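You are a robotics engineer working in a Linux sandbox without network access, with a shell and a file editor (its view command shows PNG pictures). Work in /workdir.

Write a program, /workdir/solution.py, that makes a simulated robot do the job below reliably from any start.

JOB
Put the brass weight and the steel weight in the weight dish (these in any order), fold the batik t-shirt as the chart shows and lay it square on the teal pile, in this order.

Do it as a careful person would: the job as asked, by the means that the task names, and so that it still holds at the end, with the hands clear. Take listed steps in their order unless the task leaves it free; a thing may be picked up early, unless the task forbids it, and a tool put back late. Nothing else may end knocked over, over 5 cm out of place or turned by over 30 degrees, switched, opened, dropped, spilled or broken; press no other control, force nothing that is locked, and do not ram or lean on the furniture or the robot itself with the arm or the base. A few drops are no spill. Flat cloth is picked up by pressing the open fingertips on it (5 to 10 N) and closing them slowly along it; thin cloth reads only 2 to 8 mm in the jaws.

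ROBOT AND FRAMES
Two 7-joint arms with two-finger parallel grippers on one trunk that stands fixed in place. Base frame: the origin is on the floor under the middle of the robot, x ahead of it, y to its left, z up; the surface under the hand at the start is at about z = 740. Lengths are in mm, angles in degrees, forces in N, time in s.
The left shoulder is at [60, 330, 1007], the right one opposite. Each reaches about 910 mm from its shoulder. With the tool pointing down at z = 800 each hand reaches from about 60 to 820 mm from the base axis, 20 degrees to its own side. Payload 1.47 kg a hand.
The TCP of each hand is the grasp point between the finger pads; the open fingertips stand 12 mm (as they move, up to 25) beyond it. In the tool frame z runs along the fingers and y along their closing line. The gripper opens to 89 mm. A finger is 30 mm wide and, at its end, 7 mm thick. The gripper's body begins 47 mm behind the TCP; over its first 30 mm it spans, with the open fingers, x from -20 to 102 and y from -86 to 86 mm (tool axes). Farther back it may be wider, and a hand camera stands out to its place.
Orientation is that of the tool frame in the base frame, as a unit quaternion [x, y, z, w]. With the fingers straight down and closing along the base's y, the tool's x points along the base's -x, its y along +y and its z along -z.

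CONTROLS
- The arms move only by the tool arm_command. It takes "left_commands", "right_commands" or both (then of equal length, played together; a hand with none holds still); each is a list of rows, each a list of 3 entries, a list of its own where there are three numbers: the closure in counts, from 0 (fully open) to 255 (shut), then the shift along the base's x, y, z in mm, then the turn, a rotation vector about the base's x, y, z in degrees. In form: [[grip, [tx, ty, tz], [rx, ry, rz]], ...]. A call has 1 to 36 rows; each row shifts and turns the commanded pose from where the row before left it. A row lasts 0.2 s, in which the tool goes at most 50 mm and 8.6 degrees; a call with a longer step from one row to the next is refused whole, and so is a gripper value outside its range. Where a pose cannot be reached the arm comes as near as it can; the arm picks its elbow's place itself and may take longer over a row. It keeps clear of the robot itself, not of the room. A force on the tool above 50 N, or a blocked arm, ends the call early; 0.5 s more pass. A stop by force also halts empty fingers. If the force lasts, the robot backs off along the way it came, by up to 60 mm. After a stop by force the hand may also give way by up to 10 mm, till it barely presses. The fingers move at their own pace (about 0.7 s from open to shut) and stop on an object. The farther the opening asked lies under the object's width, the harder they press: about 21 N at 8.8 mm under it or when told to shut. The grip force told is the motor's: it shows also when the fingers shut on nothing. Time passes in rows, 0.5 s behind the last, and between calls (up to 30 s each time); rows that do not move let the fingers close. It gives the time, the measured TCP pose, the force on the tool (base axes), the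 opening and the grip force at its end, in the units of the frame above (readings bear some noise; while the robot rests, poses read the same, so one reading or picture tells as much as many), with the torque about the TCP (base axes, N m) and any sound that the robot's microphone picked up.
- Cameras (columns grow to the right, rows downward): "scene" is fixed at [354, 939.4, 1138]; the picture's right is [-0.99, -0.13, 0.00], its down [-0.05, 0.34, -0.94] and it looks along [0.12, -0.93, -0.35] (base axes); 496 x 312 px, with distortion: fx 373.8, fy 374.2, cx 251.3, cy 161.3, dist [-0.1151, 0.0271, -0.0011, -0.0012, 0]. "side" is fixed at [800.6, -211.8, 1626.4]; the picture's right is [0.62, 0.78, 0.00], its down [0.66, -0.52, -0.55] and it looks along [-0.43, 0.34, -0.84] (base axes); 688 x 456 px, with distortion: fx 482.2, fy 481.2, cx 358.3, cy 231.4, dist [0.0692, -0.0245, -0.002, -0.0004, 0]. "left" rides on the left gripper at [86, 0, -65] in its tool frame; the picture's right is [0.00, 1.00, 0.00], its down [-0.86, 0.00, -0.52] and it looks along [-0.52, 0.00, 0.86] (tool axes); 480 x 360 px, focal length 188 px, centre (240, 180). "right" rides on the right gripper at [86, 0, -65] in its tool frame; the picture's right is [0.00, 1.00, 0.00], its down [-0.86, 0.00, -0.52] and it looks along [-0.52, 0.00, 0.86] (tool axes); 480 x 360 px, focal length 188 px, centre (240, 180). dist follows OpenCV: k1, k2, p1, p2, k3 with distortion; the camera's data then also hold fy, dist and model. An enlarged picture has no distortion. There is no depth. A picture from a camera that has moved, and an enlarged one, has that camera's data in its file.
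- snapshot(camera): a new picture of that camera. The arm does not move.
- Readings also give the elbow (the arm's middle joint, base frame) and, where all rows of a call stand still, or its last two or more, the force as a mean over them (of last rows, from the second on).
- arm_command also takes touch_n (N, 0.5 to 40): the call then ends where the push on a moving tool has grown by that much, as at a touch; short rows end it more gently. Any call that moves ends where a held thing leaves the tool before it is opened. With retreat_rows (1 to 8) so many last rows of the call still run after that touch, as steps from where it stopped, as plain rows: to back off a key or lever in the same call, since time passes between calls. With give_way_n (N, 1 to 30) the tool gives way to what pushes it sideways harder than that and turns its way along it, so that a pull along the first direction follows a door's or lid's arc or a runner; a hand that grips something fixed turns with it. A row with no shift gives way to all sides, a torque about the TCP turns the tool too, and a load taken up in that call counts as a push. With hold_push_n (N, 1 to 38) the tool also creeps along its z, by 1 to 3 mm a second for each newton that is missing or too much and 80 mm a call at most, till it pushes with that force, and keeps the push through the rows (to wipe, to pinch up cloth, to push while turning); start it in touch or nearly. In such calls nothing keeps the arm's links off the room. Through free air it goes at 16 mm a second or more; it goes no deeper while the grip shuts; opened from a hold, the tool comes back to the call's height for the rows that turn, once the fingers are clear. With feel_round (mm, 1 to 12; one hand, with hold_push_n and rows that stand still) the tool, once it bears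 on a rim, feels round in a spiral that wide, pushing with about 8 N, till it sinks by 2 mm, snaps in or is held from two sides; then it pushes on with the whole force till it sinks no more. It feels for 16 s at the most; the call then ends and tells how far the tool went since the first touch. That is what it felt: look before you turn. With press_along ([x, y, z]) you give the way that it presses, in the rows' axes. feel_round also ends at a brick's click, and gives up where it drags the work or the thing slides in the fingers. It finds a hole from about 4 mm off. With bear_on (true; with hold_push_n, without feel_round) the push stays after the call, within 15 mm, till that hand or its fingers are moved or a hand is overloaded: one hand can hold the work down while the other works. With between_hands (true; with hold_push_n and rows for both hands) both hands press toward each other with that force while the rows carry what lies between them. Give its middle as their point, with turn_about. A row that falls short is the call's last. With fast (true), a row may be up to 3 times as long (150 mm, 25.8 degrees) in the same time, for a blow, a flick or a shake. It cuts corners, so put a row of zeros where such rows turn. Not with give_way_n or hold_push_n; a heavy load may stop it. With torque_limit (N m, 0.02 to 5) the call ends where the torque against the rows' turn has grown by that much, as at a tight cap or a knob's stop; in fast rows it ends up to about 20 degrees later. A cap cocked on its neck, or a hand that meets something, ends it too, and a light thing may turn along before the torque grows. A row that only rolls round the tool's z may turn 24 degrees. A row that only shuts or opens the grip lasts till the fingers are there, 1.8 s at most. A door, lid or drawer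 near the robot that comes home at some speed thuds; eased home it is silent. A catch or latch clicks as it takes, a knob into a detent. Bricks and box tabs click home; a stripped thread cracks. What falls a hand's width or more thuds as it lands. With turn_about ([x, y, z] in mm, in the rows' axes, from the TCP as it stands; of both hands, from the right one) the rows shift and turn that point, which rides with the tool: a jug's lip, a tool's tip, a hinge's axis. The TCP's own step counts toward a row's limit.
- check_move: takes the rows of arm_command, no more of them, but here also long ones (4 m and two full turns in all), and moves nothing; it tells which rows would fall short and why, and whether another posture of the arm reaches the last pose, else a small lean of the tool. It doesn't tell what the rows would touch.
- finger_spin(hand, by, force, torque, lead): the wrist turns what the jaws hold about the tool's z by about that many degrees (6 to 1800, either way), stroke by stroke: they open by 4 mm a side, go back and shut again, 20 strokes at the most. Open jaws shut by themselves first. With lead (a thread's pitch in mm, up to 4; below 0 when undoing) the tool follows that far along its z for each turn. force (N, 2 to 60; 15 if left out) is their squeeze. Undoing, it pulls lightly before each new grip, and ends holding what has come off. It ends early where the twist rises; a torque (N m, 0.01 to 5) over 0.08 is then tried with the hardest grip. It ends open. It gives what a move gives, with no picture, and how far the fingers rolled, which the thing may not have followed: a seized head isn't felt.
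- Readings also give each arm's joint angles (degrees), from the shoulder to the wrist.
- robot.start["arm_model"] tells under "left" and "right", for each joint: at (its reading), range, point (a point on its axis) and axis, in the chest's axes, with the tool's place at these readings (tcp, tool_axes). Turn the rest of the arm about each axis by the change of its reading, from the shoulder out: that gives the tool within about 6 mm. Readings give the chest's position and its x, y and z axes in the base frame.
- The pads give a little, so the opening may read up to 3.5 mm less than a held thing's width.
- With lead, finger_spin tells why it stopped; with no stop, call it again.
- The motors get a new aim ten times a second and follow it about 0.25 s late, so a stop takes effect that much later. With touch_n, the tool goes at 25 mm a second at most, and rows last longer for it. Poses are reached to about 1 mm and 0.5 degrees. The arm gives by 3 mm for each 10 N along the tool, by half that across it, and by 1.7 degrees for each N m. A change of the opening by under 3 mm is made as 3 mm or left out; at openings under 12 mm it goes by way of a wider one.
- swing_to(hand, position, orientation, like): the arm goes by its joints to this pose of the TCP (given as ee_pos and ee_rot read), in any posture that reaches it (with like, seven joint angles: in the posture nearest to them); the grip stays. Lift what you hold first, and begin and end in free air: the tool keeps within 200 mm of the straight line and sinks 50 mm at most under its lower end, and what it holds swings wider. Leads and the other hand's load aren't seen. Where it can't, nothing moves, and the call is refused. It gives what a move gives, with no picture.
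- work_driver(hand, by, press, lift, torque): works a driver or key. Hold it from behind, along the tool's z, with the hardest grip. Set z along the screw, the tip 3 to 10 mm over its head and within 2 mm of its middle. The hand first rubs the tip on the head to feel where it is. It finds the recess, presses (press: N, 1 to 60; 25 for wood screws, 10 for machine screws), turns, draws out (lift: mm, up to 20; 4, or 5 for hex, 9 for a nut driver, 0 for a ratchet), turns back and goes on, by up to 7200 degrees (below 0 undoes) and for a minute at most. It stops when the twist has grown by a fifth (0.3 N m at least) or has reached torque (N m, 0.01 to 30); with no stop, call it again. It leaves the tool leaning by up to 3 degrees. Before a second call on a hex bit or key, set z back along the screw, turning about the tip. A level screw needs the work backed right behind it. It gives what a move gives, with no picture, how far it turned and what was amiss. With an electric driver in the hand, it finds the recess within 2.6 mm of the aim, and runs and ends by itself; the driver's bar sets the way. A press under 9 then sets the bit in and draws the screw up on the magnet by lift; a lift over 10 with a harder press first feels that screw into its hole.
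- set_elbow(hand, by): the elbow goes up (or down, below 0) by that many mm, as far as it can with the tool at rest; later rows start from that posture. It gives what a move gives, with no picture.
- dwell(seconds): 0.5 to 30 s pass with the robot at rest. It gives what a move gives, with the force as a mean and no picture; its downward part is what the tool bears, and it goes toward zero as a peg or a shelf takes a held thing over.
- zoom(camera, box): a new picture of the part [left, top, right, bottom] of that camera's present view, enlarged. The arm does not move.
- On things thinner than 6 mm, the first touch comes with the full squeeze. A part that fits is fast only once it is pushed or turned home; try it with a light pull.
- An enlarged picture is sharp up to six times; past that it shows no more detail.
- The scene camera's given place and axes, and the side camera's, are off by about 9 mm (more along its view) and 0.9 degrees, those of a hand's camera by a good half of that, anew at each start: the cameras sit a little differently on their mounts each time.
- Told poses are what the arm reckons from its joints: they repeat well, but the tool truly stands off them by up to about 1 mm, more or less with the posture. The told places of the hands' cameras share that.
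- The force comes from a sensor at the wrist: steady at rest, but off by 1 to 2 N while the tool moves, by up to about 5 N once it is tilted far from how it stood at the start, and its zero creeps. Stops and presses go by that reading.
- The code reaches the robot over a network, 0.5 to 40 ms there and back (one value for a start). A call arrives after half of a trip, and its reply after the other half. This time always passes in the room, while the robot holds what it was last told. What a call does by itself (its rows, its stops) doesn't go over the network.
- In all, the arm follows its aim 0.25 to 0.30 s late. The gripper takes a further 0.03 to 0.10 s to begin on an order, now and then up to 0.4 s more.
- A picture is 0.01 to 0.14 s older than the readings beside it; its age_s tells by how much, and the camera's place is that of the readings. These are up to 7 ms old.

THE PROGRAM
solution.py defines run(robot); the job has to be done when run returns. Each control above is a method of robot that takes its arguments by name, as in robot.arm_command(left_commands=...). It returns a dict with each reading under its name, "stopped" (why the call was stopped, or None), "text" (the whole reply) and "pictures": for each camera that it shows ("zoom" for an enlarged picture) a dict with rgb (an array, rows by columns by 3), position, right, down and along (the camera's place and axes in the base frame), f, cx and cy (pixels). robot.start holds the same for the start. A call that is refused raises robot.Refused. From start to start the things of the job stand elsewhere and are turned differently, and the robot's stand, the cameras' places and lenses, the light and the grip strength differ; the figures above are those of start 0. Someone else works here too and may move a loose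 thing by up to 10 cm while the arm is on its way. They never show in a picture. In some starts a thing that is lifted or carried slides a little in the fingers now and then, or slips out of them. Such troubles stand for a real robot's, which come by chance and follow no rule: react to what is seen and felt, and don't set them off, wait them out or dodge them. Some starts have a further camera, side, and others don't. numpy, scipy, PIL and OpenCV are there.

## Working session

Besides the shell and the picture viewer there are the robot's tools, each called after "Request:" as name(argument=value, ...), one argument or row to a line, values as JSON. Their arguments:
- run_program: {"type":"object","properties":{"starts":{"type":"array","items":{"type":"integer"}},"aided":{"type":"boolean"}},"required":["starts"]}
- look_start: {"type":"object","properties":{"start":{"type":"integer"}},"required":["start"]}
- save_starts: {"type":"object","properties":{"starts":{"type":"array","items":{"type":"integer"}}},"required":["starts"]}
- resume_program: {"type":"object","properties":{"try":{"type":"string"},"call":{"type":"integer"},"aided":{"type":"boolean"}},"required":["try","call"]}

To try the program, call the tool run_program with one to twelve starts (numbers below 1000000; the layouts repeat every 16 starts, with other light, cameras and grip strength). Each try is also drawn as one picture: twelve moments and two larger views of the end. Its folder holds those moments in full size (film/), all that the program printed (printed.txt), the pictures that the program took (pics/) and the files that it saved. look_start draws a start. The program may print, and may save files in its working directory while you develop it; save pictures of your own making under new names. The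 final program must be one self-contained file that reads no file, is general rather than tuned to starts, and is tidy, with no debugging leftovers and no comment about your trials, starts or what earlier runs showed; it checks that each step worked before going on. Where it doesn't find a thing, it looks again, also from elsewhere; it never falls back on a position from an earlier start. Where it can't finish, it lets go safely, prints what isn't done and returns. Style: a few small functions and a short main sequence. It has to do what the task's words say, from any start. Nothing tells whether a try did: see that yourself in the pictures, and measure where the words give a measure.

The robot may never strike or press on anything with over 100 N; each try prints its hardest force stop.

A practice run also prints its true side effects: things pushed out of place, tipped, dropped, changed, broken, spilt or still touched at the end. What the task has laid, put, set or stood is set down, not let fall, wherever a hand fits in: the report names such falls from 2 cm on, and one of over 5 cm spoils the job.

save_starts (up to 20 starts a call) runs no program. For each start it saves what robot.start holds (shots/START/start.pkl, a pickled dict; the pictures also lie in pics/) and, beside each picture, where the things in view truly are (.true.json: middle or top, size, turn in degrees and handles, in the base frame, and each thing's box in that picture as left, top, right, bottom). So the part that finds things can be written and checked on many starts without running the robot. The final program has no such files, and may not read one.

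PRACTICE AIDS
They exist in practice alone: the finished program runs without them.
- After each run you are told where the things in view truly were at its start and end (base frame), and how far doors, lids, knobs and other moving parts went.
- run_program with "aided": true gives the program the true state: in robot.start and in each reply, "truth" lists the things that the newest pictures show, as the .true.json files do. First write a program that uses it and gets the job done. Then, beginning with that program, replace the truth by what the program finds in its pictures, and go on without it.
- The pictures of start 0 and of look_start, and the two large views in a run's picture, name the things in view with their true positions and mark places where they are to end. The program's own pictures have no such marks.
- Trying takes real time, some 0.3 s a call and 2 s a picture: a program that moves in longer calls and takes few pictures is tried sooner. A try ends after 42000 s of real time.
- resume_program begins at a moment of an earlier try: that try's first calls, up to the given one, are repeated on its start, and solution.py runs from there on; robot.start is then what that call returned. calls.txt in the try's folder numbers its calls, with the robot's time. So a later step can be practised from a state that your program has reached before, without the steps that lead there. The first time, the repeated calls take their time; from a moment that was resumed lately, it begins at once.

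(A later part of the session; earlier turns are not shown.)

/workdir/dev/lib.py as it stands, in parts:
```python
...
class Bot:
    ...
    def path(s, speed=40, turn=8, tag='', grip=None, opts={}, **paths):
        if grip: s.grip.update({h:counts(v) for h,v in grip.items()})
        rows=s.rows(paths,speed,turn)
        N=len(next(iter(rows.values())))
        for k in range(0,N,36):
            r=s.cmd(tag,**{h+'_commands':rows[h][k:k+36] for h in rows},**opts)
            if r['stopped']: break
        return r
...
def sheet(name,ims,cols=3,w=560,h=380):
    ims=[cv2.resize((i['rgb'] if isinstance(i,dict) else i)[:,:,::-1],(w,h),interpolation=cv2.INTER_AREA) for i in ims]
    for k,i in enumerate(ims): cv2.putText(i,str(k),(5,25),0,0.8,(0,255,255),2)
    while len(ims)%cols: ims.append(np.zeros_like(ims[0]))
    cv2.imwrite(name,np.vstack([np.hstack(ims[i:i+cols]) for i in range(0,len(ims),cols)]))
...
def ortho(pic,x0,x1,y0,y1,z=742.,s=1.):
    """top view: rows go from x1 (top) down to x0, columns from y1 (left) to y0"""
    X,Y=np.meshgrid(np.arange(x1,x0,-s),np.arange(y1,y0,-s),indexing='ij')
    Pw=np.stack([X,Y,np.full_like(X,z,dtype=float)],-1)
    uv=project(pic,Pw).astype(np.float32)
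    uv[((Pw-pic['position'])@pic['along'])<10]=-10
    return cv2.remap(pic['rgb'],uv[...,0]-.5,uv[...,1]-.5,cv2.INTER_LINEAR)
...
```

Request:
run_program(
  starts=[0,16,32,48,64,80,96,112,128,144,160,176],
  aided=true,
)

```text
start 0: the program ran to its end; ended at 79 s after 40 calls; force stops 0; side effects: none; picture: runs/009_start0/film.png
truly, at the start (base frame, mm): brass weight middle [390.0, 250.0, 758.0], turned -77.0 degrees; weight dish top [290.0, 350.0, 745.0], turned -90.0 degrees; steel weight middle [391.0, -211.0, 758.0], turned -109.0 degrees; batik t-shirt middle [456.0, 20.0, 742.0], its own corners (two of the hem, then the upper outer ends) [[224.0, 187.0, 742.0], [225.0, -146.0, 744.0], [571.0, -232.0, 743.0], [571.0, 273.0, 743.0]], the middle of its top edge [659.0, 20.0, 742.0], 100% lying open; weight dish middle [290.0, 350.0, 751.0], turned -90.0 degrees; folding chart middle [793.0, 91.0, 873.0], turned -94.0 degrees; folded batik t-shirt middle [345.0, -390.0, 771.0], turned -100.0 degrees; folded batik t-shirt middle [355.0, -393.0, 750.0], turned -103.0 degrees
truly, at the end (base frame, mm): brass weight middle [292.0, 379.0, 763.0], turned -79.0 degrees; weight dish top [290.0, 350.0, 745.0], turned -90.0 degrees; steel weight middle [290.0, 322.0, 763.0], turned -109.0 degrees; batik t-shirt middle [366.0, 10.0, 749.0], its own corners (two of the hem, then the upper outer ends) [[374.0, 237.0, 748.0], [386.0, 230.0, 759.0], [311.0, -98.0, 770.0], [406.0, -101.0, 761.0]], the middle of its top edge [383.0, -188.0, 742.0], 42% lying open; weight dish middle [290.0, 350.0, 751.0], turned -90.0 degrees; folding chart middle [793.0, 91.0, 873.0], turned -94.0 degrees; folded batik t-shirt middle [345.0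, -390.0, 771.0], turned -100.0 degrees; folded batik t-shirt middle [355.0, -393.0, 750.0], turned -103.0 degrees

start 16: the program ran to its end; ended at 80 s after 40 calls; force stops 0; side effects: none; picture: runs/009_start16/film.png
truly, at the start (base frame, mm): brass weight middle [390.0, 250.0, 758.0], turned -77.0 degrees; weight dish top [290.0, 350.0, 745.0], turned -90.0 degrees; steel weight middle [391.0, -211.0, 758.0], turned -109.0 degrees; batik t-shirt middle [456.0, 20.0, 742.0], its own corners (two of the hem, then the upper outer ends) [[224.0, 187.0, 742.0], [225.0, -146.0, 744.0], [571.0, -232.0, 743.0], [571.0, 273.0, 743.0]], the middle of its top edge [659.0, 20.0, 742.0], 100% lying open; weight dish middle [290.0, 350.0, 751.0], turned -90.0 degrees; folding chart middle [793.0, 91.0, 873.0], turned -94.0 degrees; folded batik t-shirt middle [345.0, -390.0, 771.0], turned -100.0 degrees; folded batik t-shirt middle [355.0, -393.0, 750.0], turned -103.0 degrees
truly, at the end (base frame, mm): brass weight middle [290.0, 379.0, 763.0], turned -78.0 degrees; weight dish top [290.0, 350.0, 745.0], turned -90.0 degrees; steel weight middle [290.0, 321.0, 763.0], turned -109.0 degrees; batik t-shirt middle [368.0, 11.0, 748.0], its own corners (two of the hem, then the upper outer ends) [[381.0, 239.0, 748.0], [391.0, 226.0, 764.0], [307.0, -87.0, 763.0], [421.0, -103.0, 762.0]], the middle of its top edge [364.0, -188.0, 742.0], 45% lying open; weight dish middle [290.0, 350.0, 751.0], turned -90.0 degrees; folding chart middle [793.0, 91.0, 873.0], turned -94.0 degrees; folded batik t-shirt middle [345.0, -390.0, 771.0], turned -100.0 degrees; folded batik t-shirt middle [355.0, -393.0, 750.0], turned -103.0 degrees

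start 32: the program ran to its end; ended at 76 s after 40 calls; force stops 0; side effects: none; picture: runs/009_start32/film.png
truly, at the start (base frame, mm): brass weight middle [390.0, 250.0, 758.0], turned -77.0 degrees; weight dish top [290.0, 350.0, 745.0], turned -90.0 degrees; steel weight middle [391.0, -211.0, 758.0], turned -109.0 degrees; batik t-shirt middle [456.0, 20.0, 742.0], its own corners (two of the hem, then the upper outer ends) [[224.0, 187.0, 742.0], [225.0, -146.0, 744.0], [571.0, -232.0, 743.0], [571.0, 273.0, 743.0]], the middle of its top edge [659.0, 20.0, 742.0], 100% lying open; weight dish middle [290.0, 350.0, 751.0], turned -90.0 degrees; folding chart middle [793.0, 91.0, 873.0], turned -94.0 degrees; folded batik t-shirt middle [345.0, -390.0, 771.0], turned -100.0 degrees; folded batik t-shirt middle [355.0, -393.0, 750.0], turned -103.0 degrees
truly, at the end (base frame, mm): brass weight middle [292.0, 380.0, 763.0], turned -77.0 degrees; weight dish top [290.0, 350.0, 745.0], turned -90.0 degrees; steel weight middle [291.0, 320.0, 763.0], turned -110.0 degrees; batik t-shirt middle [341.0, 9.0, 747.0], its own corners (two of the hem, then the upper outer ends) [[328.0, 240.0, 753.0], [346.0, 239.0, 756.0], [258.0, -103.0, 760.0], [414.0, -105.0, 751.0]], the middle of its top edge [349.0, -190.0, 742.0], 48% lying open; weight dish middle [290.0, 350.0, 751.0], turned -90.0 degrees; folding chart middle [793.0, 91.0, 873.0], turned -94.0 degrees; folded batik t-shirt middle [345.0, -390.0, 771.0], turned -100.0 degrees; folded batik t-shirt middle [355.0, -393.0, 750.0], turned -103.0 degrees

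start 48: the program ran to its end; ended at 82 s after 40 calls; force stops 0; side effects: none; picture: runs/009_start48/film.png
truly, at the start (base frame, mm): brass weight middle [390.0, 250.0, 758.0], turned -77.0 degrees; weight dish top [290.0, 350.0, 745.0], turned -90.0 degrees; steel weight middle [391.0, -211.0, 758.0], turned -109.0 degrees; batik t-shirt middle [456.0, 20.0, 742.0], its own corners (two of the hem, then the upper outer ends) [[224.0, 187.0, 742.0], [225.0, -146.0, 744.0], [571.0, -232.0, 743.0], [571.0, 273.0, 743.0]], the middle of its top edge [659.0, 20.0, 742.0], 100% lying open; weight dish middle [290.0, 350.0, 751.0], turned -90.0 degrees; folded batik t-shirt middle [345.0, -390.0, 771.0], turned -100.0 degrees; folded batik t-shirt middle [355.0, -393.0, 750.0], turned -103.0 degrees; folding chart middle [793.0, 91.0, 873.0], turned -94.0 degrees
truly, at the end (base frame, mm): brass weight middle [290.0, 379.0, 763.0], turned -76.0 degrees; weight dish top [290.0, 350.0, 745.0], turned -90.0 degrees; steel weight middle [289.0, 321.0, 763.0], turned -110.0 degrees; batik t-shirt middle [342.0, 8.0, 747.0], its own corners (two of the hem, then the upper outer ends) [[343.0, 235.0, 759.0], [386.0, 231.0, 759.0], [260.0, -95.0, 766.0], [401.0, -110.0, 757.0]], the middle of its top edge [340.0, -190.0, 742.0], 46% lying open; weight dish middle [290.0, 350.0, 751.0], turned -90.0 degrees; folding chart middle [793.0, 91.0, 873.0], turned -94.0 degrees; folded batik t-shirt middle [345.0, -390.0, 771.0], turned -100.0 degrees; folded batik t-shirt middle [355.0, -393.0, 750.0], turned -103.0 degrees

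start 64: the program ran to its end; ended at 79 s after 40 calls; force stops 0; side effects: none; picture: runs/009_start64/film.png
truly, at the start (base frame, mm): brass weight middle [390.0, 250.0, 758.0], turned -77.0 degrees; weight dish top [290.0, 350.0, 745.0], turned -90.0 degrees; steel weight middle [391.0, -211.0, 758.0], turned -109.0 degrees; batik t-shirt middle [456.0, 20.0, 742.0], its own corners (two of the hem, then the upper outer ends) [[224.0, 186.0, 742.0], [225.0, -146.0, 744.0], [571.0, -232.0, 743.0], [571.0, 272.0, 743.0]], the middle of its top edge [659.0, 20.0, 742.0], 100% lying open; weight dish middle [290.0, 350.0, 751.0], turned -90.0 degrees; folded batik t-shirt middle [345.0, -390.0, 771.0], turned -100.0 degrees; folded batik t-shirt middle [355.0, -393.0, 750.0], turned -103.0 degrees
truly, at the end (base frame, mm): brass weight middle [290.0, 379.0, 763.0], turned -78.0 degrees; weight dish top [290.0, 350.0, 745.0], turned -90.0 degrees; steel weight middle [288.0, 322.0, 763.0], turned -109.0 degrees; batik t-shirt middle [373.0, 8.0, 747.0], its own corners (two of the hem, then the upper outer ends) [[359.0, 236.0, 758.0], [390.0, 234.0, 751.0], [326.0, -83.0, 765.0], [438.0, -110.0, 747.0]], the middle of its top edge [373.0, -191.0, 742.0], 51% lying open; weight dish middle [290.0, 350.0, 751.0], turned -90.0 degrees; folding chart middle [793.0, 91.0, 873.0], turned -94.0 degrees; folded batik t-shirt middle [345.0, -390.0, 771.0], turned -100.0 degrees; folded batik t-shirt middle [355.0, -393.0, 750.0], turned -103.0 degrees

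start 80: the program ran to its end; ended at 74 s after 40 calls; force stops 0; side effects: none; picture: runs/009_start80/film.png
truly, at the start (base frame, mm): brass weight middle [390.0, 250.0, 758.0], turned -77.0 degrees; weight dish top [290.0, 350.0, 745.0], turned -90.0 degrees; steel weight middle [391.0, -211.0, 758.0], turned -109.0 degrees; batik t-shirt middle [456.0, 20.0, 742.0], its own corners (two of the hem, then the upper outer ends) [[224.0, 187.0, 742.0], [225.0, -146.0, 744.0], [571.0, -232.0, 743.0], [571.0, 273.0, 743.0]], the middle of its top edge [659.0, 20.0, 742.0], 100% lying open; weight dish middle [290.0, 350.0, 751.0], turned -90.0 degrees; folding chart middle [793.0, 91.0, 873.0], turned -94.0 degrees; folded batik t-shirt middle [345.0, -390.0, 771.0], turned -100.0 degrees; folded batik t-shirt middle [355.0, -393.0, 750.0], turned -103.0 degrees
truly, at the end (base frame, mm): brass weight middle [291.0, 379.0, 763.0], turned -77.0 degrees; weight dish top [290.0, 350.0, 745.0], turned -90.0 degrees; steel weight middle [291.0, 321.0, 763.0], turned -109.0 degrees; batik t-shirt middle [341.0, 12.0, 750.0], its own corners (two of the hem, then the upper outer ends) [[360.0, 237.0, 749.0], [398.0, 223.0, 760.0], [283.0, -74.0, 770.0], [375.0, -105.0, 760.0]], the middle of its top edge [359.0, -185.0, 742.0], 40% lying open; weight dish middle [290.0, 350.0, 751.0], turned -90.0 degrees; folding chart middle [793.0, 91.0, 873.0], turned -94.0 degrees; folded batik t-shirt middle [345.0, -390.0, 771.0], turned -100.0 degrees; folded batik t-shirt middle [355.0, -393.0, 750.0], turned -103.0 degrees

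start 96: the program ran to its end; ended at 78 s after 40 calls; force stops 0; side effects: none; picture: runs/009_start96/film.png
truly, at the start (base frame, mm): brass weight middle [390.0, 250.0, 758.0], turned -77.0 degrees; weight dish top [290.0, 350.0, 745.0], turned -90.0 degrees; steel weight middle [391.0, -211.0, 758.0], turned -109.0 degrees; batik t-shirt middle [456.0, 20.0, 742.0], its own corners (two of the hem, then the upper outer ends) [[224.0, 187.0, 742.0], [225.0, -146.0, 744.0], [571.0, -232.0, 743.0], [571.0, 273.0, 743.0]], the middle of its top edge [659.0, 20.0, 742.0], 100% lying open; weight dish middle [290.0, 350.0, 751.0], turned -90.0 degrees; folding chart middle [793.0, 91.0, 873.0], turned -94.0 degrees; folded batik t-shirt middle [345.0, -390.0, 771.0], turned -100.0 degrees; folded batik t-shirt middle [355.0, -393.0, 750.0], turned -103.0 degrees
truly, at the end (base frame, mm): brass weight middle [291.0, 379.0, 763.0], turned -78.0 degrees; weight dish top [290.0, 350.0, 745.0], turned -90.0 degrees; steel weight middle [291.0, 320.0, 763.0], turned -109.0 degrees; batik t-shirt middle [359.0, 11.0, 749.0], its own corners (two of the hem, then the upper outer ends) [[358.0, 233.0, 757.0], [377.0, 237.0, 756.0], [256.0, -79.0, 755.0], [404.0, -104.0, 763.0]], the middle of its top edge [390.0, -187.0, 742.0], 42% lying open; weight dish middle [290.0, 350.0, 751.0], turned -90.0 degrees; folding chart middle [793.0, 91.0, 873.0], turned -94.0 degrees; folded batik t-shirt middle [345.0, -390.0, 771.0], turned -100.0 degrees; folded batik t-shirt middle [355.0, -393.0, 750.0], turned -103.0 degrees

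start 112: the program ran to its end; ended at 79 s after 40 calls; force stops 0; side effects: none; picture: runs/009_start112/film.png
truly, at the start (base frame, mm): brass weight middle [390.0, 250.0, 758.0], turned -77.0 degrees; weight dish top [290.0, 350.0, 745.0], turned -90.0 degrees; steel weight middle [391.0, -211.0, 758.0], turned -109.0 degrees; batik t-shirt middle [456.0, 20.0, 742.0], its own corners (two of the hem, then the upper outer ends) [[224.0, 186.0, 742.0], [225.0, -146.0, 744.0], [571.0, -232.0, 743.0], [571.0, 272.0, 743.0]], the middle of its top edge [659.0, 20.0, 742.0], 100% lying open; weight dish middle [290.0, 350.0, 751.0], turned -90.0 degrees; folded batik t-shirt middle [345.0, -390.0, 771.0], turned -100.0 degrees; folded batik t-shirt middle [355.0, -393.0, 750.0], turned -103.0 degrees
truly, at the end (base frame, mm): brass weight middle [290.0, 380.0, 763.0], turned -77.0 degrees; weight dish top [290.0, 350.0, 745.0], turned -90.0 degrees; steel weight middle [291.0, 322.0, 763.0], turned -110.0 degrees; batik t-shirt middle [373.0, -18.0, 758.0], its own corners (two of the hem, then the upper outer ends) [[386.0, 195.0, 744.0], [445.0, 159.0, 752.0], [319.0, -103.0, 765.0], [362.0, -88.0, 756.0]], the middle of its top edge [397.0, -181.0, 746.0], 29% lying open; weight dish middle [290.0, 350.0, 751.0], turned -90.0 degrees; folding chart middle [793.0, 91.0, 873.0], turned -94.0 degrees; folded batik t-shirt middle [345.0, -390.0, 771.0], turned -100.0 degrees; folded batik t-shirt middle [355.0, -393.0, 750.0], turned -103.0 degrees

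start 128: the program ran to its end; ended at 78 s after 40 calls; force stops 0; side effects: none; picture: runs/009_start128/film.png
truly, at the start (base frame, mm): brass weight middle [390.0, 250.0, 758.0], turned -77.0 degrees; weight dish top [290.0, 350.0, 745.0], turned -90.0 degrees; steel weight middle [391.0, -211.0, 758.0], turned -109.0 degrees; batik t-shirt middle [456.0, 20.0, 742.0], its own corners (two of the hem, then the upper outer ends) [[224.0, 187.0, 742.0], [225.0, -146.0, 744.0], [571.0, -232.0, 743.0], [571.0, 273.0, 743.0]], the middle of its top edge [659.0, 20.0, 742.0], 100% lying open; weight dish middle [290.0, 350.0, 751.0], turned -90.0 degrees; folded batik t-shirt middle [345.0, -390.0, 771.0], turned -100.0 degrees; folded batik t-shirt middle [355.0, -393.0, 750.0], turned -103.0 degrees; folding chart middle [793.0, 91.0, 873.0], turned -94.0 degrees
truly, at the end (base frame, mm): brass weight middle [290.0, 379.0, 763.0], turned -78.0 degrees; weight dish top [290.0, 350.0, 745.0], turned -90.0 degrees; steel weight middle [290.0, 322.0, 763.0], turned -111.0 degrees; batik t-shirt middle [370.0, 9.0, 750.0], its own corners (two of the hem, then the upper outer ends) [[381.0, 236.0, 747.0], [390.0, 235.0, 762.0], [306.0, -94.0, 769.0], [423.0, -103.0, 759.0]], the middle of its top edge [375.0, -190.0, 742.0], 43% lying open; weight dish middle [290.0, 350.0, 751.0], turned -90.0 degrees; folding chart middle [793.0, 91.0, 873.0], turned -94.0 degrees; folded batik t-shirt middle [345.0, -390.0, 771.0], turned -100.0 degrees; folded batik t-shirt middle [355.0, -393.0, 750.0], turned -103.0 degrees

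start 144: the program ran to its end; ended at 81 s after 40 calls; force stops 0; side effects: none; picture: runs/009_start144/film.png
truly, at the start (base frame, mm): brass weight middle [390.0, 250.0, 758.0], turned -77.0 degrees; weight dish top [290.0, 350.0, 745.0], turned -90.0 degrees; steel weight middle [391.0, -211.0, 758.0], turned -109.0 degrees; batik t-shirt middle [456.0, 20.0, 742.0], its own corners (two of the hem, then the upper outer ends) [[224.0, 187.0, 742.0], [225.0, -146.0, 744.0], [571.0, -232.0, 743.0], [571.0, 273.0, 743.0]], the middle of its top edge [659.0, 20.0, 742.0], 100% lying open; weight dish middle [290.0, 350.0, 751.0], turned -90.0 degrees; folding chart middle [793.0, 91.0, 873.0], turned -94.0 degrees; folded batik t-shirt middle [345.0, -390.0, 771.0], turned -100.0 degrees; folded batik t-shirt middle [355.0, -393.0, 750.0], turned -103.0 degrees
truly, at the end (base frame, mm): brass weight middle [290.0, 380.0, 763.0], turned -78.0 degrees; weight dish top [290.0, 350.0, 745.0], turned -90.0 degrees; steel weight middle [289.0, 320.0, 763.0], turned -109.0 degrees; batik t-shirt middle [360.0, 11.0, 749.0], its own corners (two of the hem, then the upper outer ends) [[353.0, 234.0, 757.0], [400.0, 224.0, 752.0], [316.0, -72.0, 759.0], [415.0, -101.0, 760.0]], the middle of its top edge [371.0, -186.0, 742.0], 43% lying open; weight dish middle [290.0, 350.0, 751.0], turned -90.0 degrees; folding chart middle [793.0, 91.0, 873.0], turned -94.0 degrees; folded batik t-shirt middle [345.0, -390.0, 771.0], turned -100.0 degrees; folded batik t-shirt middle [355.0, -393.0, 750.0], turned -103.0 degrees

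start 160: the program ran to its end; ended at 74 s after 40 calls; force stops 0; side effects: none; picture: runs/009_start160/film.png
truly, at the start (base frame, mm): brass weight middle [390.0, 250.0, 758.0], turned -77.0 degrees; weight dish top [290.0, 350.0, 745.0], turned -90.0 degrees; steel weight middle [391.0, -211.0, 758.0], turned -109.0 degrees; batik t-shirt middle [456.0, 20.0, 742.0], its own corners (two of the hem, then the upper outer ends) [[224.0, 187.0, 742.0], [225.0, -146.0, 744.0], [571.0, -232.0, 743.0], [571.0, 273.0, 743.0]], the middle of its top edge [659.0, 20.0, 742.0], 100% lying open; weight dish middle [290.0, 350.0, 751.0], turned -90.0 degrees; folded batik t-shirt middle [345.0, -390.0, 771.0], turned -100.0 degrees; folding chart middle [793.0, 91.0, 873.0], turned -94.0 degrees; folded batik t-shirt middle [355.0, -393.0, 750.0], turned -103.0 degrees
truly, at the end (base frame, mm): brass weight middle [290.0, 379.0, 763.0], turned -77.0 degrees; weight dish top [290.0, 350.0, 745.0], turned -90.0 degrees; steel weight middle [290.0, 321.0, 763.0], turned -112.0 degrees; batik t-shirt middle [363.0, 10.0, 748.0], its own corners (two of the hem, then the upper outer ends) [[371.0, 236.0, 747.0], [362.0, 236.0, 756.0], [264.0, -78.0, 750.0], [407.0, -103.0, 759.0]], the middle of its top edge [389.0, -189.0, 742.0], 43% lying open; weight dish middle [290.0, 350.0, 751.0], turned -90.0 degrees; folding chart middle [793.0, 91.0, 873.0], turned -94.0 degrees; folded batik t-shirt middle [345.0, -390.0, 771.0], turned -100.0 degrees; folded batik t-shirt middle [355.0, -393.0, 750.0], turned -103.0 degrees

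start 176: the program ran to its end; ended at 33 s after 88 calls; force stops 0; side effects: none; picture: runs/009_start176/film.png
truly, at the start (base frame, mm): brass weight middle [390.0, 250.0, 758.0], turned -77.0 degrees; weight dish top [290.0, 350.0, 745.0], turned -90.0 degrees; steel weight middle [391.0, -211.0, 758.0], turned -109.0 degrees; batik t-shirt middle [456.0, 20.0, 742.0], its own corners (two of the hem, then the upper outer ends) [[224.0, 187.0, 742.0], [225.0, -146.0, 744.0], [571.0, -232.0, 743.0], [571.0, 273.0, 743.0]], the middle of its top edge [659.0, 20.0, 742.0], 100% lying open; weight dish middle [290.0, 350.0, 751.0], turned -90.0 degrees; folded batik t-shirt middle [345.0, -390.0, 771.0], turned -100.0 degrees; folding chart middle [793.0, 91.0, 873.0], turned -94.0 degrees; folded batik t-shirt middle [355.0, -393.0, 750.0], turned -103.0 degrees
truly, at the end (base frame, mm): brass weight middle [291.0, 379.0, 763.0], turned -78.0 degrees; weight dish top [290.0, 350.0, 745.0], turned -90.0 degrees; steel weight middle [290.0, 320.0, 763.0], turned -109.0 degrees; batik t-shirt middle [456.0, 20.0, 742.0], its own corners (two of the hem, then the upper outer ends) [[224.0, 187.0, 742.0], [225.0, -146.0, 744.0], [571.0, -232.0, 743.0], [571.0, 273.0, 743.0]], the middle of its top edge [659.0, 20.0, 742.0], 100% lying open; folded batik t-shirt middle [345.0, -390.0, 771.0], turned -100.0 degrees; folded batik t-shirt middle [355.0, -393.0, 750.0], turned -103.0 degrees; weight dish middle [290.0, 350.0, 751.0], turned -90.0 degrees
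```

```bash
cd /workdir
python3 -c "
import sys; sys.path.insert(0,'dev')
from lib import *
ks=[0,16,32,48,64,80,96,112,128,144,160]
a=[];b=[]
for k in ks:
    ims=pickle.load(open(f'runs/009_start{k}/ims.pkl','rb'))
    a.append(ortho(ims[4],180,680,-260,300,z=745))
    b.append(ortho(ims[9],200,560,-260,300,z=748))
sheet('/tmp/a.png',a,3,560,500); sheet('/tmp/b.png',b,3,560,360)
"; cat runs/009_start0/log.txt | cut -c1-260; cat runs/009_start176/log.txt | cut -c1-330 | tail -72
```

```text
[swing] t=4.4 real=18  | l [330.3 479.5 949.9 179.9   0.1  -0. ] F[ 0.1 -0.1  0.1] o=88.8 | r [ 457.9  -66.4 1003.4  360.1    0.     0. ] F[ 0.4  0.1 -0.2] o=88.8
[-29.  -32.5  -0.  145.2   0.   67.3 -29. ] 1.950135030349389e-11 [-30.2, -32.6, 1.0, 145.3, 0.7, 67.2, -29.8]
[swing] t=8.2 real=32  | l [330.5 479.5 950.2 179.9   0.2  -0. ] F[-0.1 -0.3 -0.1] o=88.8 | r [ 329.9 -520.4  950.2  140.    -0.1    0.1] F[0.1 0.2 0.1] o=88.8
[-35.1 -27.8  -0.  141.9  -0.   65.9   4.9] 1.6272506527739564e-12 [-32.9, -27.5, -2.1, 141.6, -1.0, 66.2, 5.6]
[] t=10.5 real=44  | l [388.8 250.  754.9 180.1  -0.3  -0.1] F[ 0.3 -0.4  0.6] o=44.8 | r [ 330.2 -520.1  950.2  140.2   -0.3    0.2] F[-0.3  0.2  0. ] o=88.8
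[grip] t=11.7 real=50  | l [388.9 250.3 754.9 180.1  -0.2  -0.1] F[ 0.  -0.5  0.5] o=20.4 | r [ 330.2 -520.1  950.2  140.2   -0.3    0.2] F[-0.2  0.2 -0.1] o=88.8
[] t=12.9 real=56  | l [389.8 250.  810.  180.1  -0.3  -0.1] F[ 0.4 -0.2 -2.2] o=20.4 | r [ 330.3 -520.1  950.2  140.2   -0.3    0.2] F[0.  0.3 0.3] o=88.8
[] t=14.8 real=65  | l [290.5 379.7 761.2 179.9   0.5   0.2] F[ 0.5 -0.2 -2.1] o=20.4 | r [ 330.2 -520.1  950.2  140.2   -0.2    0.2] F[0.  0.2 0. ] o=88.8
[grip] t=15.8 real=69  | l [290.4 379.7 761.2 179.9   0.5   0.2] F[ 0.5 -0.1  0.2] o=32.4 | r [ 330.2 -520.1  950.2  140.2   -0.3    0.2] F[ 0.   0.2 -0.1] o=88.8
[] t=17.6 real=75  | l [329.8 479.5 950.1 180.   -0.2   0. ] F[0.2 0.1 0.2] o=32.4 | r [ 330.2 -520.   950.2  140.2   -0.2    0.2] F[-0.2  0.   0.3] o=88.8
[] t=21.6 real=91  | l [ 391.5 -211.1  756.   180.1    0.2    0.1] F[ 0.9 -0.2  0.5] o=44.4 | r [ 330.2 -520.1  950.2  140.2   -0.3    0.2] F[-0.1  0.3  0.1] o=88.8
[grip] t=22.8 real=97  | l [ 391.5 -210.2  754.9  180.     0.1    0.2] F[0.  0.6 0.6] o=20.4 | r [ 330.2 -520.1  950.2  140.2   -0.3    0.2] F[-0.2  0.   0.3] o=88.8
[] t=24.0 real=104  | l [ 390.9 -211.3  809.9  180.     0.    -0.2] F[ 0.5  0.  -2.2] o=20.4 | r [ 330.2 -520.1  950.2  140.2   -0.3    0.2] F[-0.2  0.1  0.1] o=88.8
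[] t=28.2 real=126  | l [290.1 322.4 761.4 180.    0.1  -0.1] F[ 0.2 -0.5 -1.6] o=20.4 | r [ 330.1 -520.1  950.2  140.2   -0.2    0.2] F[-0.2  0.2  0. ] o=88.8
[grip] t=29.2 real=131  | l [290.5 321.4 761.4 180.    0.1  -0.1] F[ 0.3 -0.2  0. ] o=32.4 | r [ 330.2 -520.1  950.2  140.2   -0.3    0.2] F[0.  0.4 0. ] o=88.8
[] t=31.3 real=139  | l [329.5 480.1 950.1 180.    0.1  -0.2] F[ 0.6 -0.4 -0.3] o=32.4 | r [ 330.3 -520.   950.2  140.2   -0.2    0.2] F[0.  0.2 0.1] o=88.8
{'op': 32, 'lean0': 20, 'keep': 1, 'drag': 25, 'lean': 35, 'zr': 10, 'sweep': 0, 'op2': 30, 'off2': 4, 'lean2': 35, 'z2': 14, 'sw2': 0, 'arc': 0.8, 'kind': 'across', 'step': 11}
[] t=36.0 real=182  | l [241.7 111.  745.3 180.   -0.3   0.5] F[ 0.6 -0.4 -0.2] o=32.4 | r [644.6 110.2 750.7 179.7  20.4  -0.3] F[-0.7  0.6 -1.3] o=32.0
[pinch] t=39.4 real=439  | l [243.2 110.  742.3 180.    0.2   0.2] F[0.8 1.1 6.8] o=4.4 | r [647.  111.4 747.  179.9  20.3   0.2] F[-1.5 -0.7  7.3] o=3.2
[] t=45.0 real=784  | l [ 614.   223.3 1084.    90.2    0.1    0.4] F[ 0.5 -0.9  0.1] o=4.0 | r [ 613.  -183.  1083.5   89.9    0.7  -19.8] F[ 0.8 -0.2  0.7] o=3.2
[] t=47.4 real=915  | l [484.  223.1 949.3  90.   17.6  -0.1] F[ 0.7 -0.5 -0.3] o=4.0 | r [ 484.4 -181.1  954.5   90.1   17.6  -19.7] F[ 0.6 -0.2 -0.8] o=3.2
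[] t=50.9 real=1083  | l [331.6 221.6 811.3  89.9  32.2   0.3] F[ 0.6 -0.5 -0.1] o=4.0 | r [ 321.8 -181.1  808.9   89.7   33.1  -20.2] F[ 0.6  0.2 -1.4] o=3.2 left  row 9 (row 9: joint 4 at its end (1 is at the shoulder); short by 12.0 mm and 1.0 degrees)
[grip] t=52.1 real=1124  | l [331.7 221.6 811.3  89.9  32.2   0.3] F[ 0.5 -0.4  0.1] o=22.0 | r [ 321.6 -180.2  809.1   89.7   33.2  -20.6] F[ 0.4 -0.2 -1.1] o=22.0
[] t=52.9 real=1138  | l [331.6 221.7 811.4  89.9  32.3   0.4] F[ 0.8 -0.2  0.2] o=22.0 | r [ 305.  -180.3  801.3   90.1   33.8  -19.9] F[ 0.1  0.3 -1. ] o=22.0 left  row 1 (row 1: joint 4 at its end (1 is at the shoulder); short by 22.0 mm and 1.0 degrees)
[] t=56.6 real=1151  | l [380.5 420.5 951.  180.    0.1   0.1] F[ 0.5  0.1 -0.1] o=22.0 | r [ 474.2  -20.  1020.4  180.3    0.2    0. ] F[-0.3  0.3 -0.3] o=88.8
{'name': 'batik t-shirt', 'centre': [408.0, 7.0, 745.0], 'corners': [[291.0, 236.0, 748.0], [293.0, -187.0, 749.0], [588.0, -123.0, 748.0], [535.0, 237.0, 752.0]], 'top_z': 763.0, 'own_corners': [[365.0, 236.0, 748.0], [531.0, 237.0, 742.0], [594.0, -92.0, 741
[] t=60.1 real=1181  | l [519.4 216.4 744.5  90.    0.   -0.2] F[0.1 0.1 0.2] o=30.0 | r [583.4 -85.1 745.3  89.8  -0.2  -0.1] F[0.  0.2 0.1] o=29.6
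[pinch] t=67.9 real=1598  | l [519.  215.3 742.2  89.8  -0.2  -0.1] F[-1.4  0.1  6.9] o=8.0 | r [585.1 -83.3 742.7  89.5  -0.1   0.1] F[-1.7 -0.1  7.2] o=7.2
[] t=73.3 real=1999  | l [407.4 217.8 752.8  90.   35.1  -0.2] F[-0.5 -0.6  0.6] o=4.4 | r [297.4 -86.4 751.9  89.9  34.9  -0.4] F[-0.2  1.3  0.7] o=3.2
[grip] t=74.7 real=2051  | l [407.9 217.9 752.5  90.   35.1  -0.2] F[-0.2 -0.1  2.3] o=22.4 | r [297.6 -86.5 750.9  89.9  34.9  -0.4] F[-0.6  1.  -1.6] o=22.4
[] t=75.9 real=2084  | l [379.9 216.9 789.3  90.   35.1  -0.2] F[ 0.4 -0.2 -0.2] o=22.4 | r [271.1 -84.7 772.   90.3  34.8   0.3] F[-0.4  1.  -1.9] o=22.4 right row 3 (row 3: joint 1 at its end (1 is at the shoulder); short by 18.0 mm and 0.0 degrees)
[] t=79.1 real=2096  | l [379.4 419.8 950.  180.2  -0.5  -0. ] F[ 0.1 -0.1 -0.2] o=22.4 | r [404.7 -19.6 949.7 180.1   0.1   0.2] F[-0.4  0.5 -0.3] o=88.8
{'name': 'batik t-shirt', 'centre': [366.0, 10.0, 749.0], 'corners': [[304.0, -184.0, 750.0], [426.0, -205.0, 753.0], [445.0, 238.0, 745.0], [298.0, 237.0, 747.0]], 'top_z': 772.0, 'own_corners': [[374.0, 237.0, 748.0], [386.0, 230.0, 759.0], [311.0, -98.0, 77
260 200 -230 left 20 0 6 4.7 every row is in reach
260 200 -230 left 20 -15 6 4.3 every row is in reach
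260 200 -230 left 35 0 6 4.6 left hand would fall short: row 4, 6 (row 4: the arm would meet the robot's body; short by 33.0 mm and 0.0 degrees; no clear posture reaches the last pose from here; it does with the tool turned by [-25.0, 0.0, -17.0] degrees about the base axes)
260 200 -230 right 0 0 7 2.3 left hand would fall short: row 7 (row 7: joint 1 at its end (1 is at the shoulder); short by 130.0 mm and 0.0 degrees; another posture of the arm reaches the last pose)
260 200 -230 right 20 0 7 5.8 right hand would fall short: row 7 (row 7: the arm would meet the robot's body; short by 35.0 mm and 0.0 degrees; another posture of the arm reaches the last pose)
260 200 -230 right 20 -15 7 5.5 right hand would fall short: row 7 (row 7: the arm would meet the robot's body; short by 35.0 mm and 0.0 degrees; another posture of the arm reaches the last pose)
260 200 -230 right 35 0 7 10.4 right hand would fall short: row 7 (row 7: joint 4 at its end (1 is at the shoulder); short by 73.0 mm and 0.0 degrees; no clear posture reaches the last pose from here; it does with the tool turned by [-12.0, 0.0, -9.0] degrees about the base axes)
260 100 -330 left 0 0 6 6.1 left hand would fall short: row 3, 5, 6 (row 3: the arm would meet the other arm; short by 11.0 mm and 0.0 degrees; another posture of the arm reaches the last pose)
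260 100 -330 left 20 0 6 0.6 every row is in reach
260 100 -330 left 20 -15 6 6.9 left hand would fall short: row 6 (row 6: the arm would meet the other arm; short by 93.0 mm and 0.0 degrees; another posture of the arm reaches the last pose)
260 100 -330 left 35 0 6 10.3 left hand would fall short: row 6 (row 6: the arm would meet the other arm; short by 83.0 mm and 0.0 degrees; no clear posture reaches the last pose from here; it does with the tool turned by [-17.0, 21.0, -12.0] degrees about the base axes)
right hand would fall short: row 6 (row 6: the arm would meet the other arm; short by 73.0 mm and 0.0 degrees; another posture of the arm reaches the last pose)
260 100 -330 right 0 0 7 0.8 every row is in reach
260 100 -330 right 20 0 7 4.3 right hand would fall short: row 7 (row 7: joint 4 at its end (1 is at the shoulder); short by 103.0 mm and 0.0 degrees; another posture of the arm reaches the last pose)
260 100 -330 right 20 -15 7 4.6 right hand would fall short: row 7 (row 7: joint 4 at its end (1 is at the shoulder); short by 103.0 mm and 0.0 degrees; another posture of the arm reaches the last pose)
260 100 -330 right 35 0 7 4.4 right hand would fall short: row 7 (row 7: joint 4 at its end (1 is at the shoulder); short by 165.0 mm and 0.0 degrees; no clear posture reaches the last pose from here; it does with the tool turned by [0.0, 15.0, 0.0] degrees about the base axes)
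260 230 -200 left 0 0 6 4.9 left hand would fall short: row 3, 5, 6 (row 3: the arm would meet the other arm; short by 11.0 mm and 0.0 degrees; another posture of the arm reaches the last pose)
260 230 -200 left 20 0 6 4.1 left hand would fall short: row 4 (row 4: the arm would meet the robot's body; short by 23.0 mm and 0.0 degrees; another posture of the arm reaches the last pose)
260 230 -200 left 20 -15 6 3.8 left hand would fall short: row 4 (row 4: the arm would meet the robot's body; short by 23.0 mm and 0.0 degrees; another posture of the arm reaches the last pose)
260 230 -200 left 35 0 6 4.2 left hand would fall short: row 4, 5, 6 (row 4: joint 4 at its end (1 is at the shoulder); short by 69.0 mm and 0.0 degrees; no clear posture reaches the last pose from here; it does with the tool turned by [0.0, 15.0, 0.0] degrees about the base axes)
260 230 -200 right 0 0 7 2.5 left hand would fall short: row 7 (row 7: joint 1 at its end (1 is at the shoulder); short by 100.0 mm and 0.0 degrees; another posture of the arm reaches the last pose)
260 230 -200 right 20 0 7 6.6 every row is in reach
260 230 -200 right 20 -15 7 6.7 every row is in reach
260 230 -200 right 35 0 7 9.5 right hand would fall short: row 7 (row 7: the arm would meet the robot's body; short by 36.0 mm and 0.0 degrees; another posture of the arm reaches the last pose)
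320 200 -230 left 0 0 6 7.6 left hand would fall short: row 5, 6 (row 5: the arm would meet the other arm; short by 33.0 mm and 0.0 degrees; another posture of the arm reaches the last pose)
320 200 -230 left 20 0 6 0.7 every row is in reach
320 200 -230 left 20 -15 6 0.6 every row is in reach
320 200 -230 left 35 0 6 4.5 every row is in reach
320 200 -230 right 0 0 7 1.1 every row is in reach
320 200 -230 right 20 0 7 0.7 every row is in reach
320 200 -230 right 20 -15 7 0.8 every row is in reach
320 200 -230 right 35 0 7 5.0 every row is in reach
320 100 -330 left 0 0 6 7.9 left hand would fall short: row 5, 6 (row 5: the arm would meet the other arm; short by 34.0 mm and 0.0 degrees; another posture of the arm reaches the last pose)
320 100 -330 left 20 0 6 0.6 every row is in reach
320 100 -330 left 20 -15 6 0.6 every row is in reach
320 100 -330 left 35 0 6 4.5 every row is in reach
320 100 -330 right 0 0 7 0.8 every row is in reach
320 100 -330 right 20 0 7 0.8 every row is in reach
320 100 -330 right 20 -15 7 0.7 every row is in reach
320 100 -330 right 35 0 7 0.8 every row is in reach
320 230 -200 left 0 0 6 7.7 left hand would fall short: row 5, 6 (row 5: the arm would meet the other arm; short by 27.0 mm and 0.0 degrees; another posture of the arm reaches the last pose)
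320 230 -200 left 20 0 6 0.7 every row is in reach
320 230 -200 left 20 -15 6 0.9 every row is in reach
320 230 -200 left 35 0 6 4.6 every row is in reach
320 230 -200 right 0 0 7 2.2 left hand would fall short: row 7 (row 7: joint 1 at its end (1 is at the shoulder); short by 118.0 mm and 0.0 degrees; another posture of the arm reaches the last pose)
320 230 -200 right 20 0 7 0.8 every row is in reach
320 230 -200 right 20 -15 7 0.7 every row is in reach
320 230 -200 right 35 0 7 7.8 every row is in reach
400 200 -230 left 0 0 6 8.1 left hand would fall short: row 5, 6 (row 5: the arm would meet the other arm; short by 76.0 mm and 0.0 degrees; another posture of the arm reaches the last pose)
400 200 -230 left 20 0 6 0.7 every row is in reach
400 200 -230 left 20 -15 6 0.7 every row is in reach
400 200 -230 left 35 0 6 0.8 every row is in reach
400 200 -230 right 0 0 7 1.2 every row is in reach
400 200 -230 right 20 0 7 0.8 every row is in reach
400 200 -230 right 20 -15 7 0.8 every row is in reach
400 200 -230 right 35 0 7 1.2 every row is in reach
400 100 -330 left 0 0 6 8.2 left hand would fall short: row 5, 6 (row 5: the arm would meet the other arm; short by 77.0 mm and 0.0 degrees; another posture of the arm reaches the last pose)
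400 100 -330 left 20 0 6 0.8 every row is in reach
400 100 -330 left 20 -15 6 0.7 every row is in reach
400 100 -330 left 35 0 6 0.7 every row is in reach
400 100 -330 right 0 0 7 1.3 every row is in reach
400 100 -330 right 20 0 7 0.9 every row is in reach
400 100 -330 right 20 -15 7 0.9 every row is in reach
400 100 -330 right 35 0 7 0.8 every row is in reach
400 230 -200 left 0 0 6 9.4 left hand would fall short: row 5, 6 (row 5: the arm would meet the other arm; short by 71.0 mm and 0.0 degrees; another posture of the arm reaches the last pose)
400 230 -200 left 20 0 6 1.0 every row is in reach
400 230 -200 left 20 -15 6 0.7 every row is in reach
400 230 -200 left 35 0 6 1.1 every row is in reach
400 230 -200 right 0 0 7 1.3 every row is in reach
400 230 -200 right 20 0 7 0.8 every row is in reach
400 230 -200 right 20 -15 7 0.9 every row is in reach
400 230 -200 right 35 0 7 0.8 every row is in reach
```

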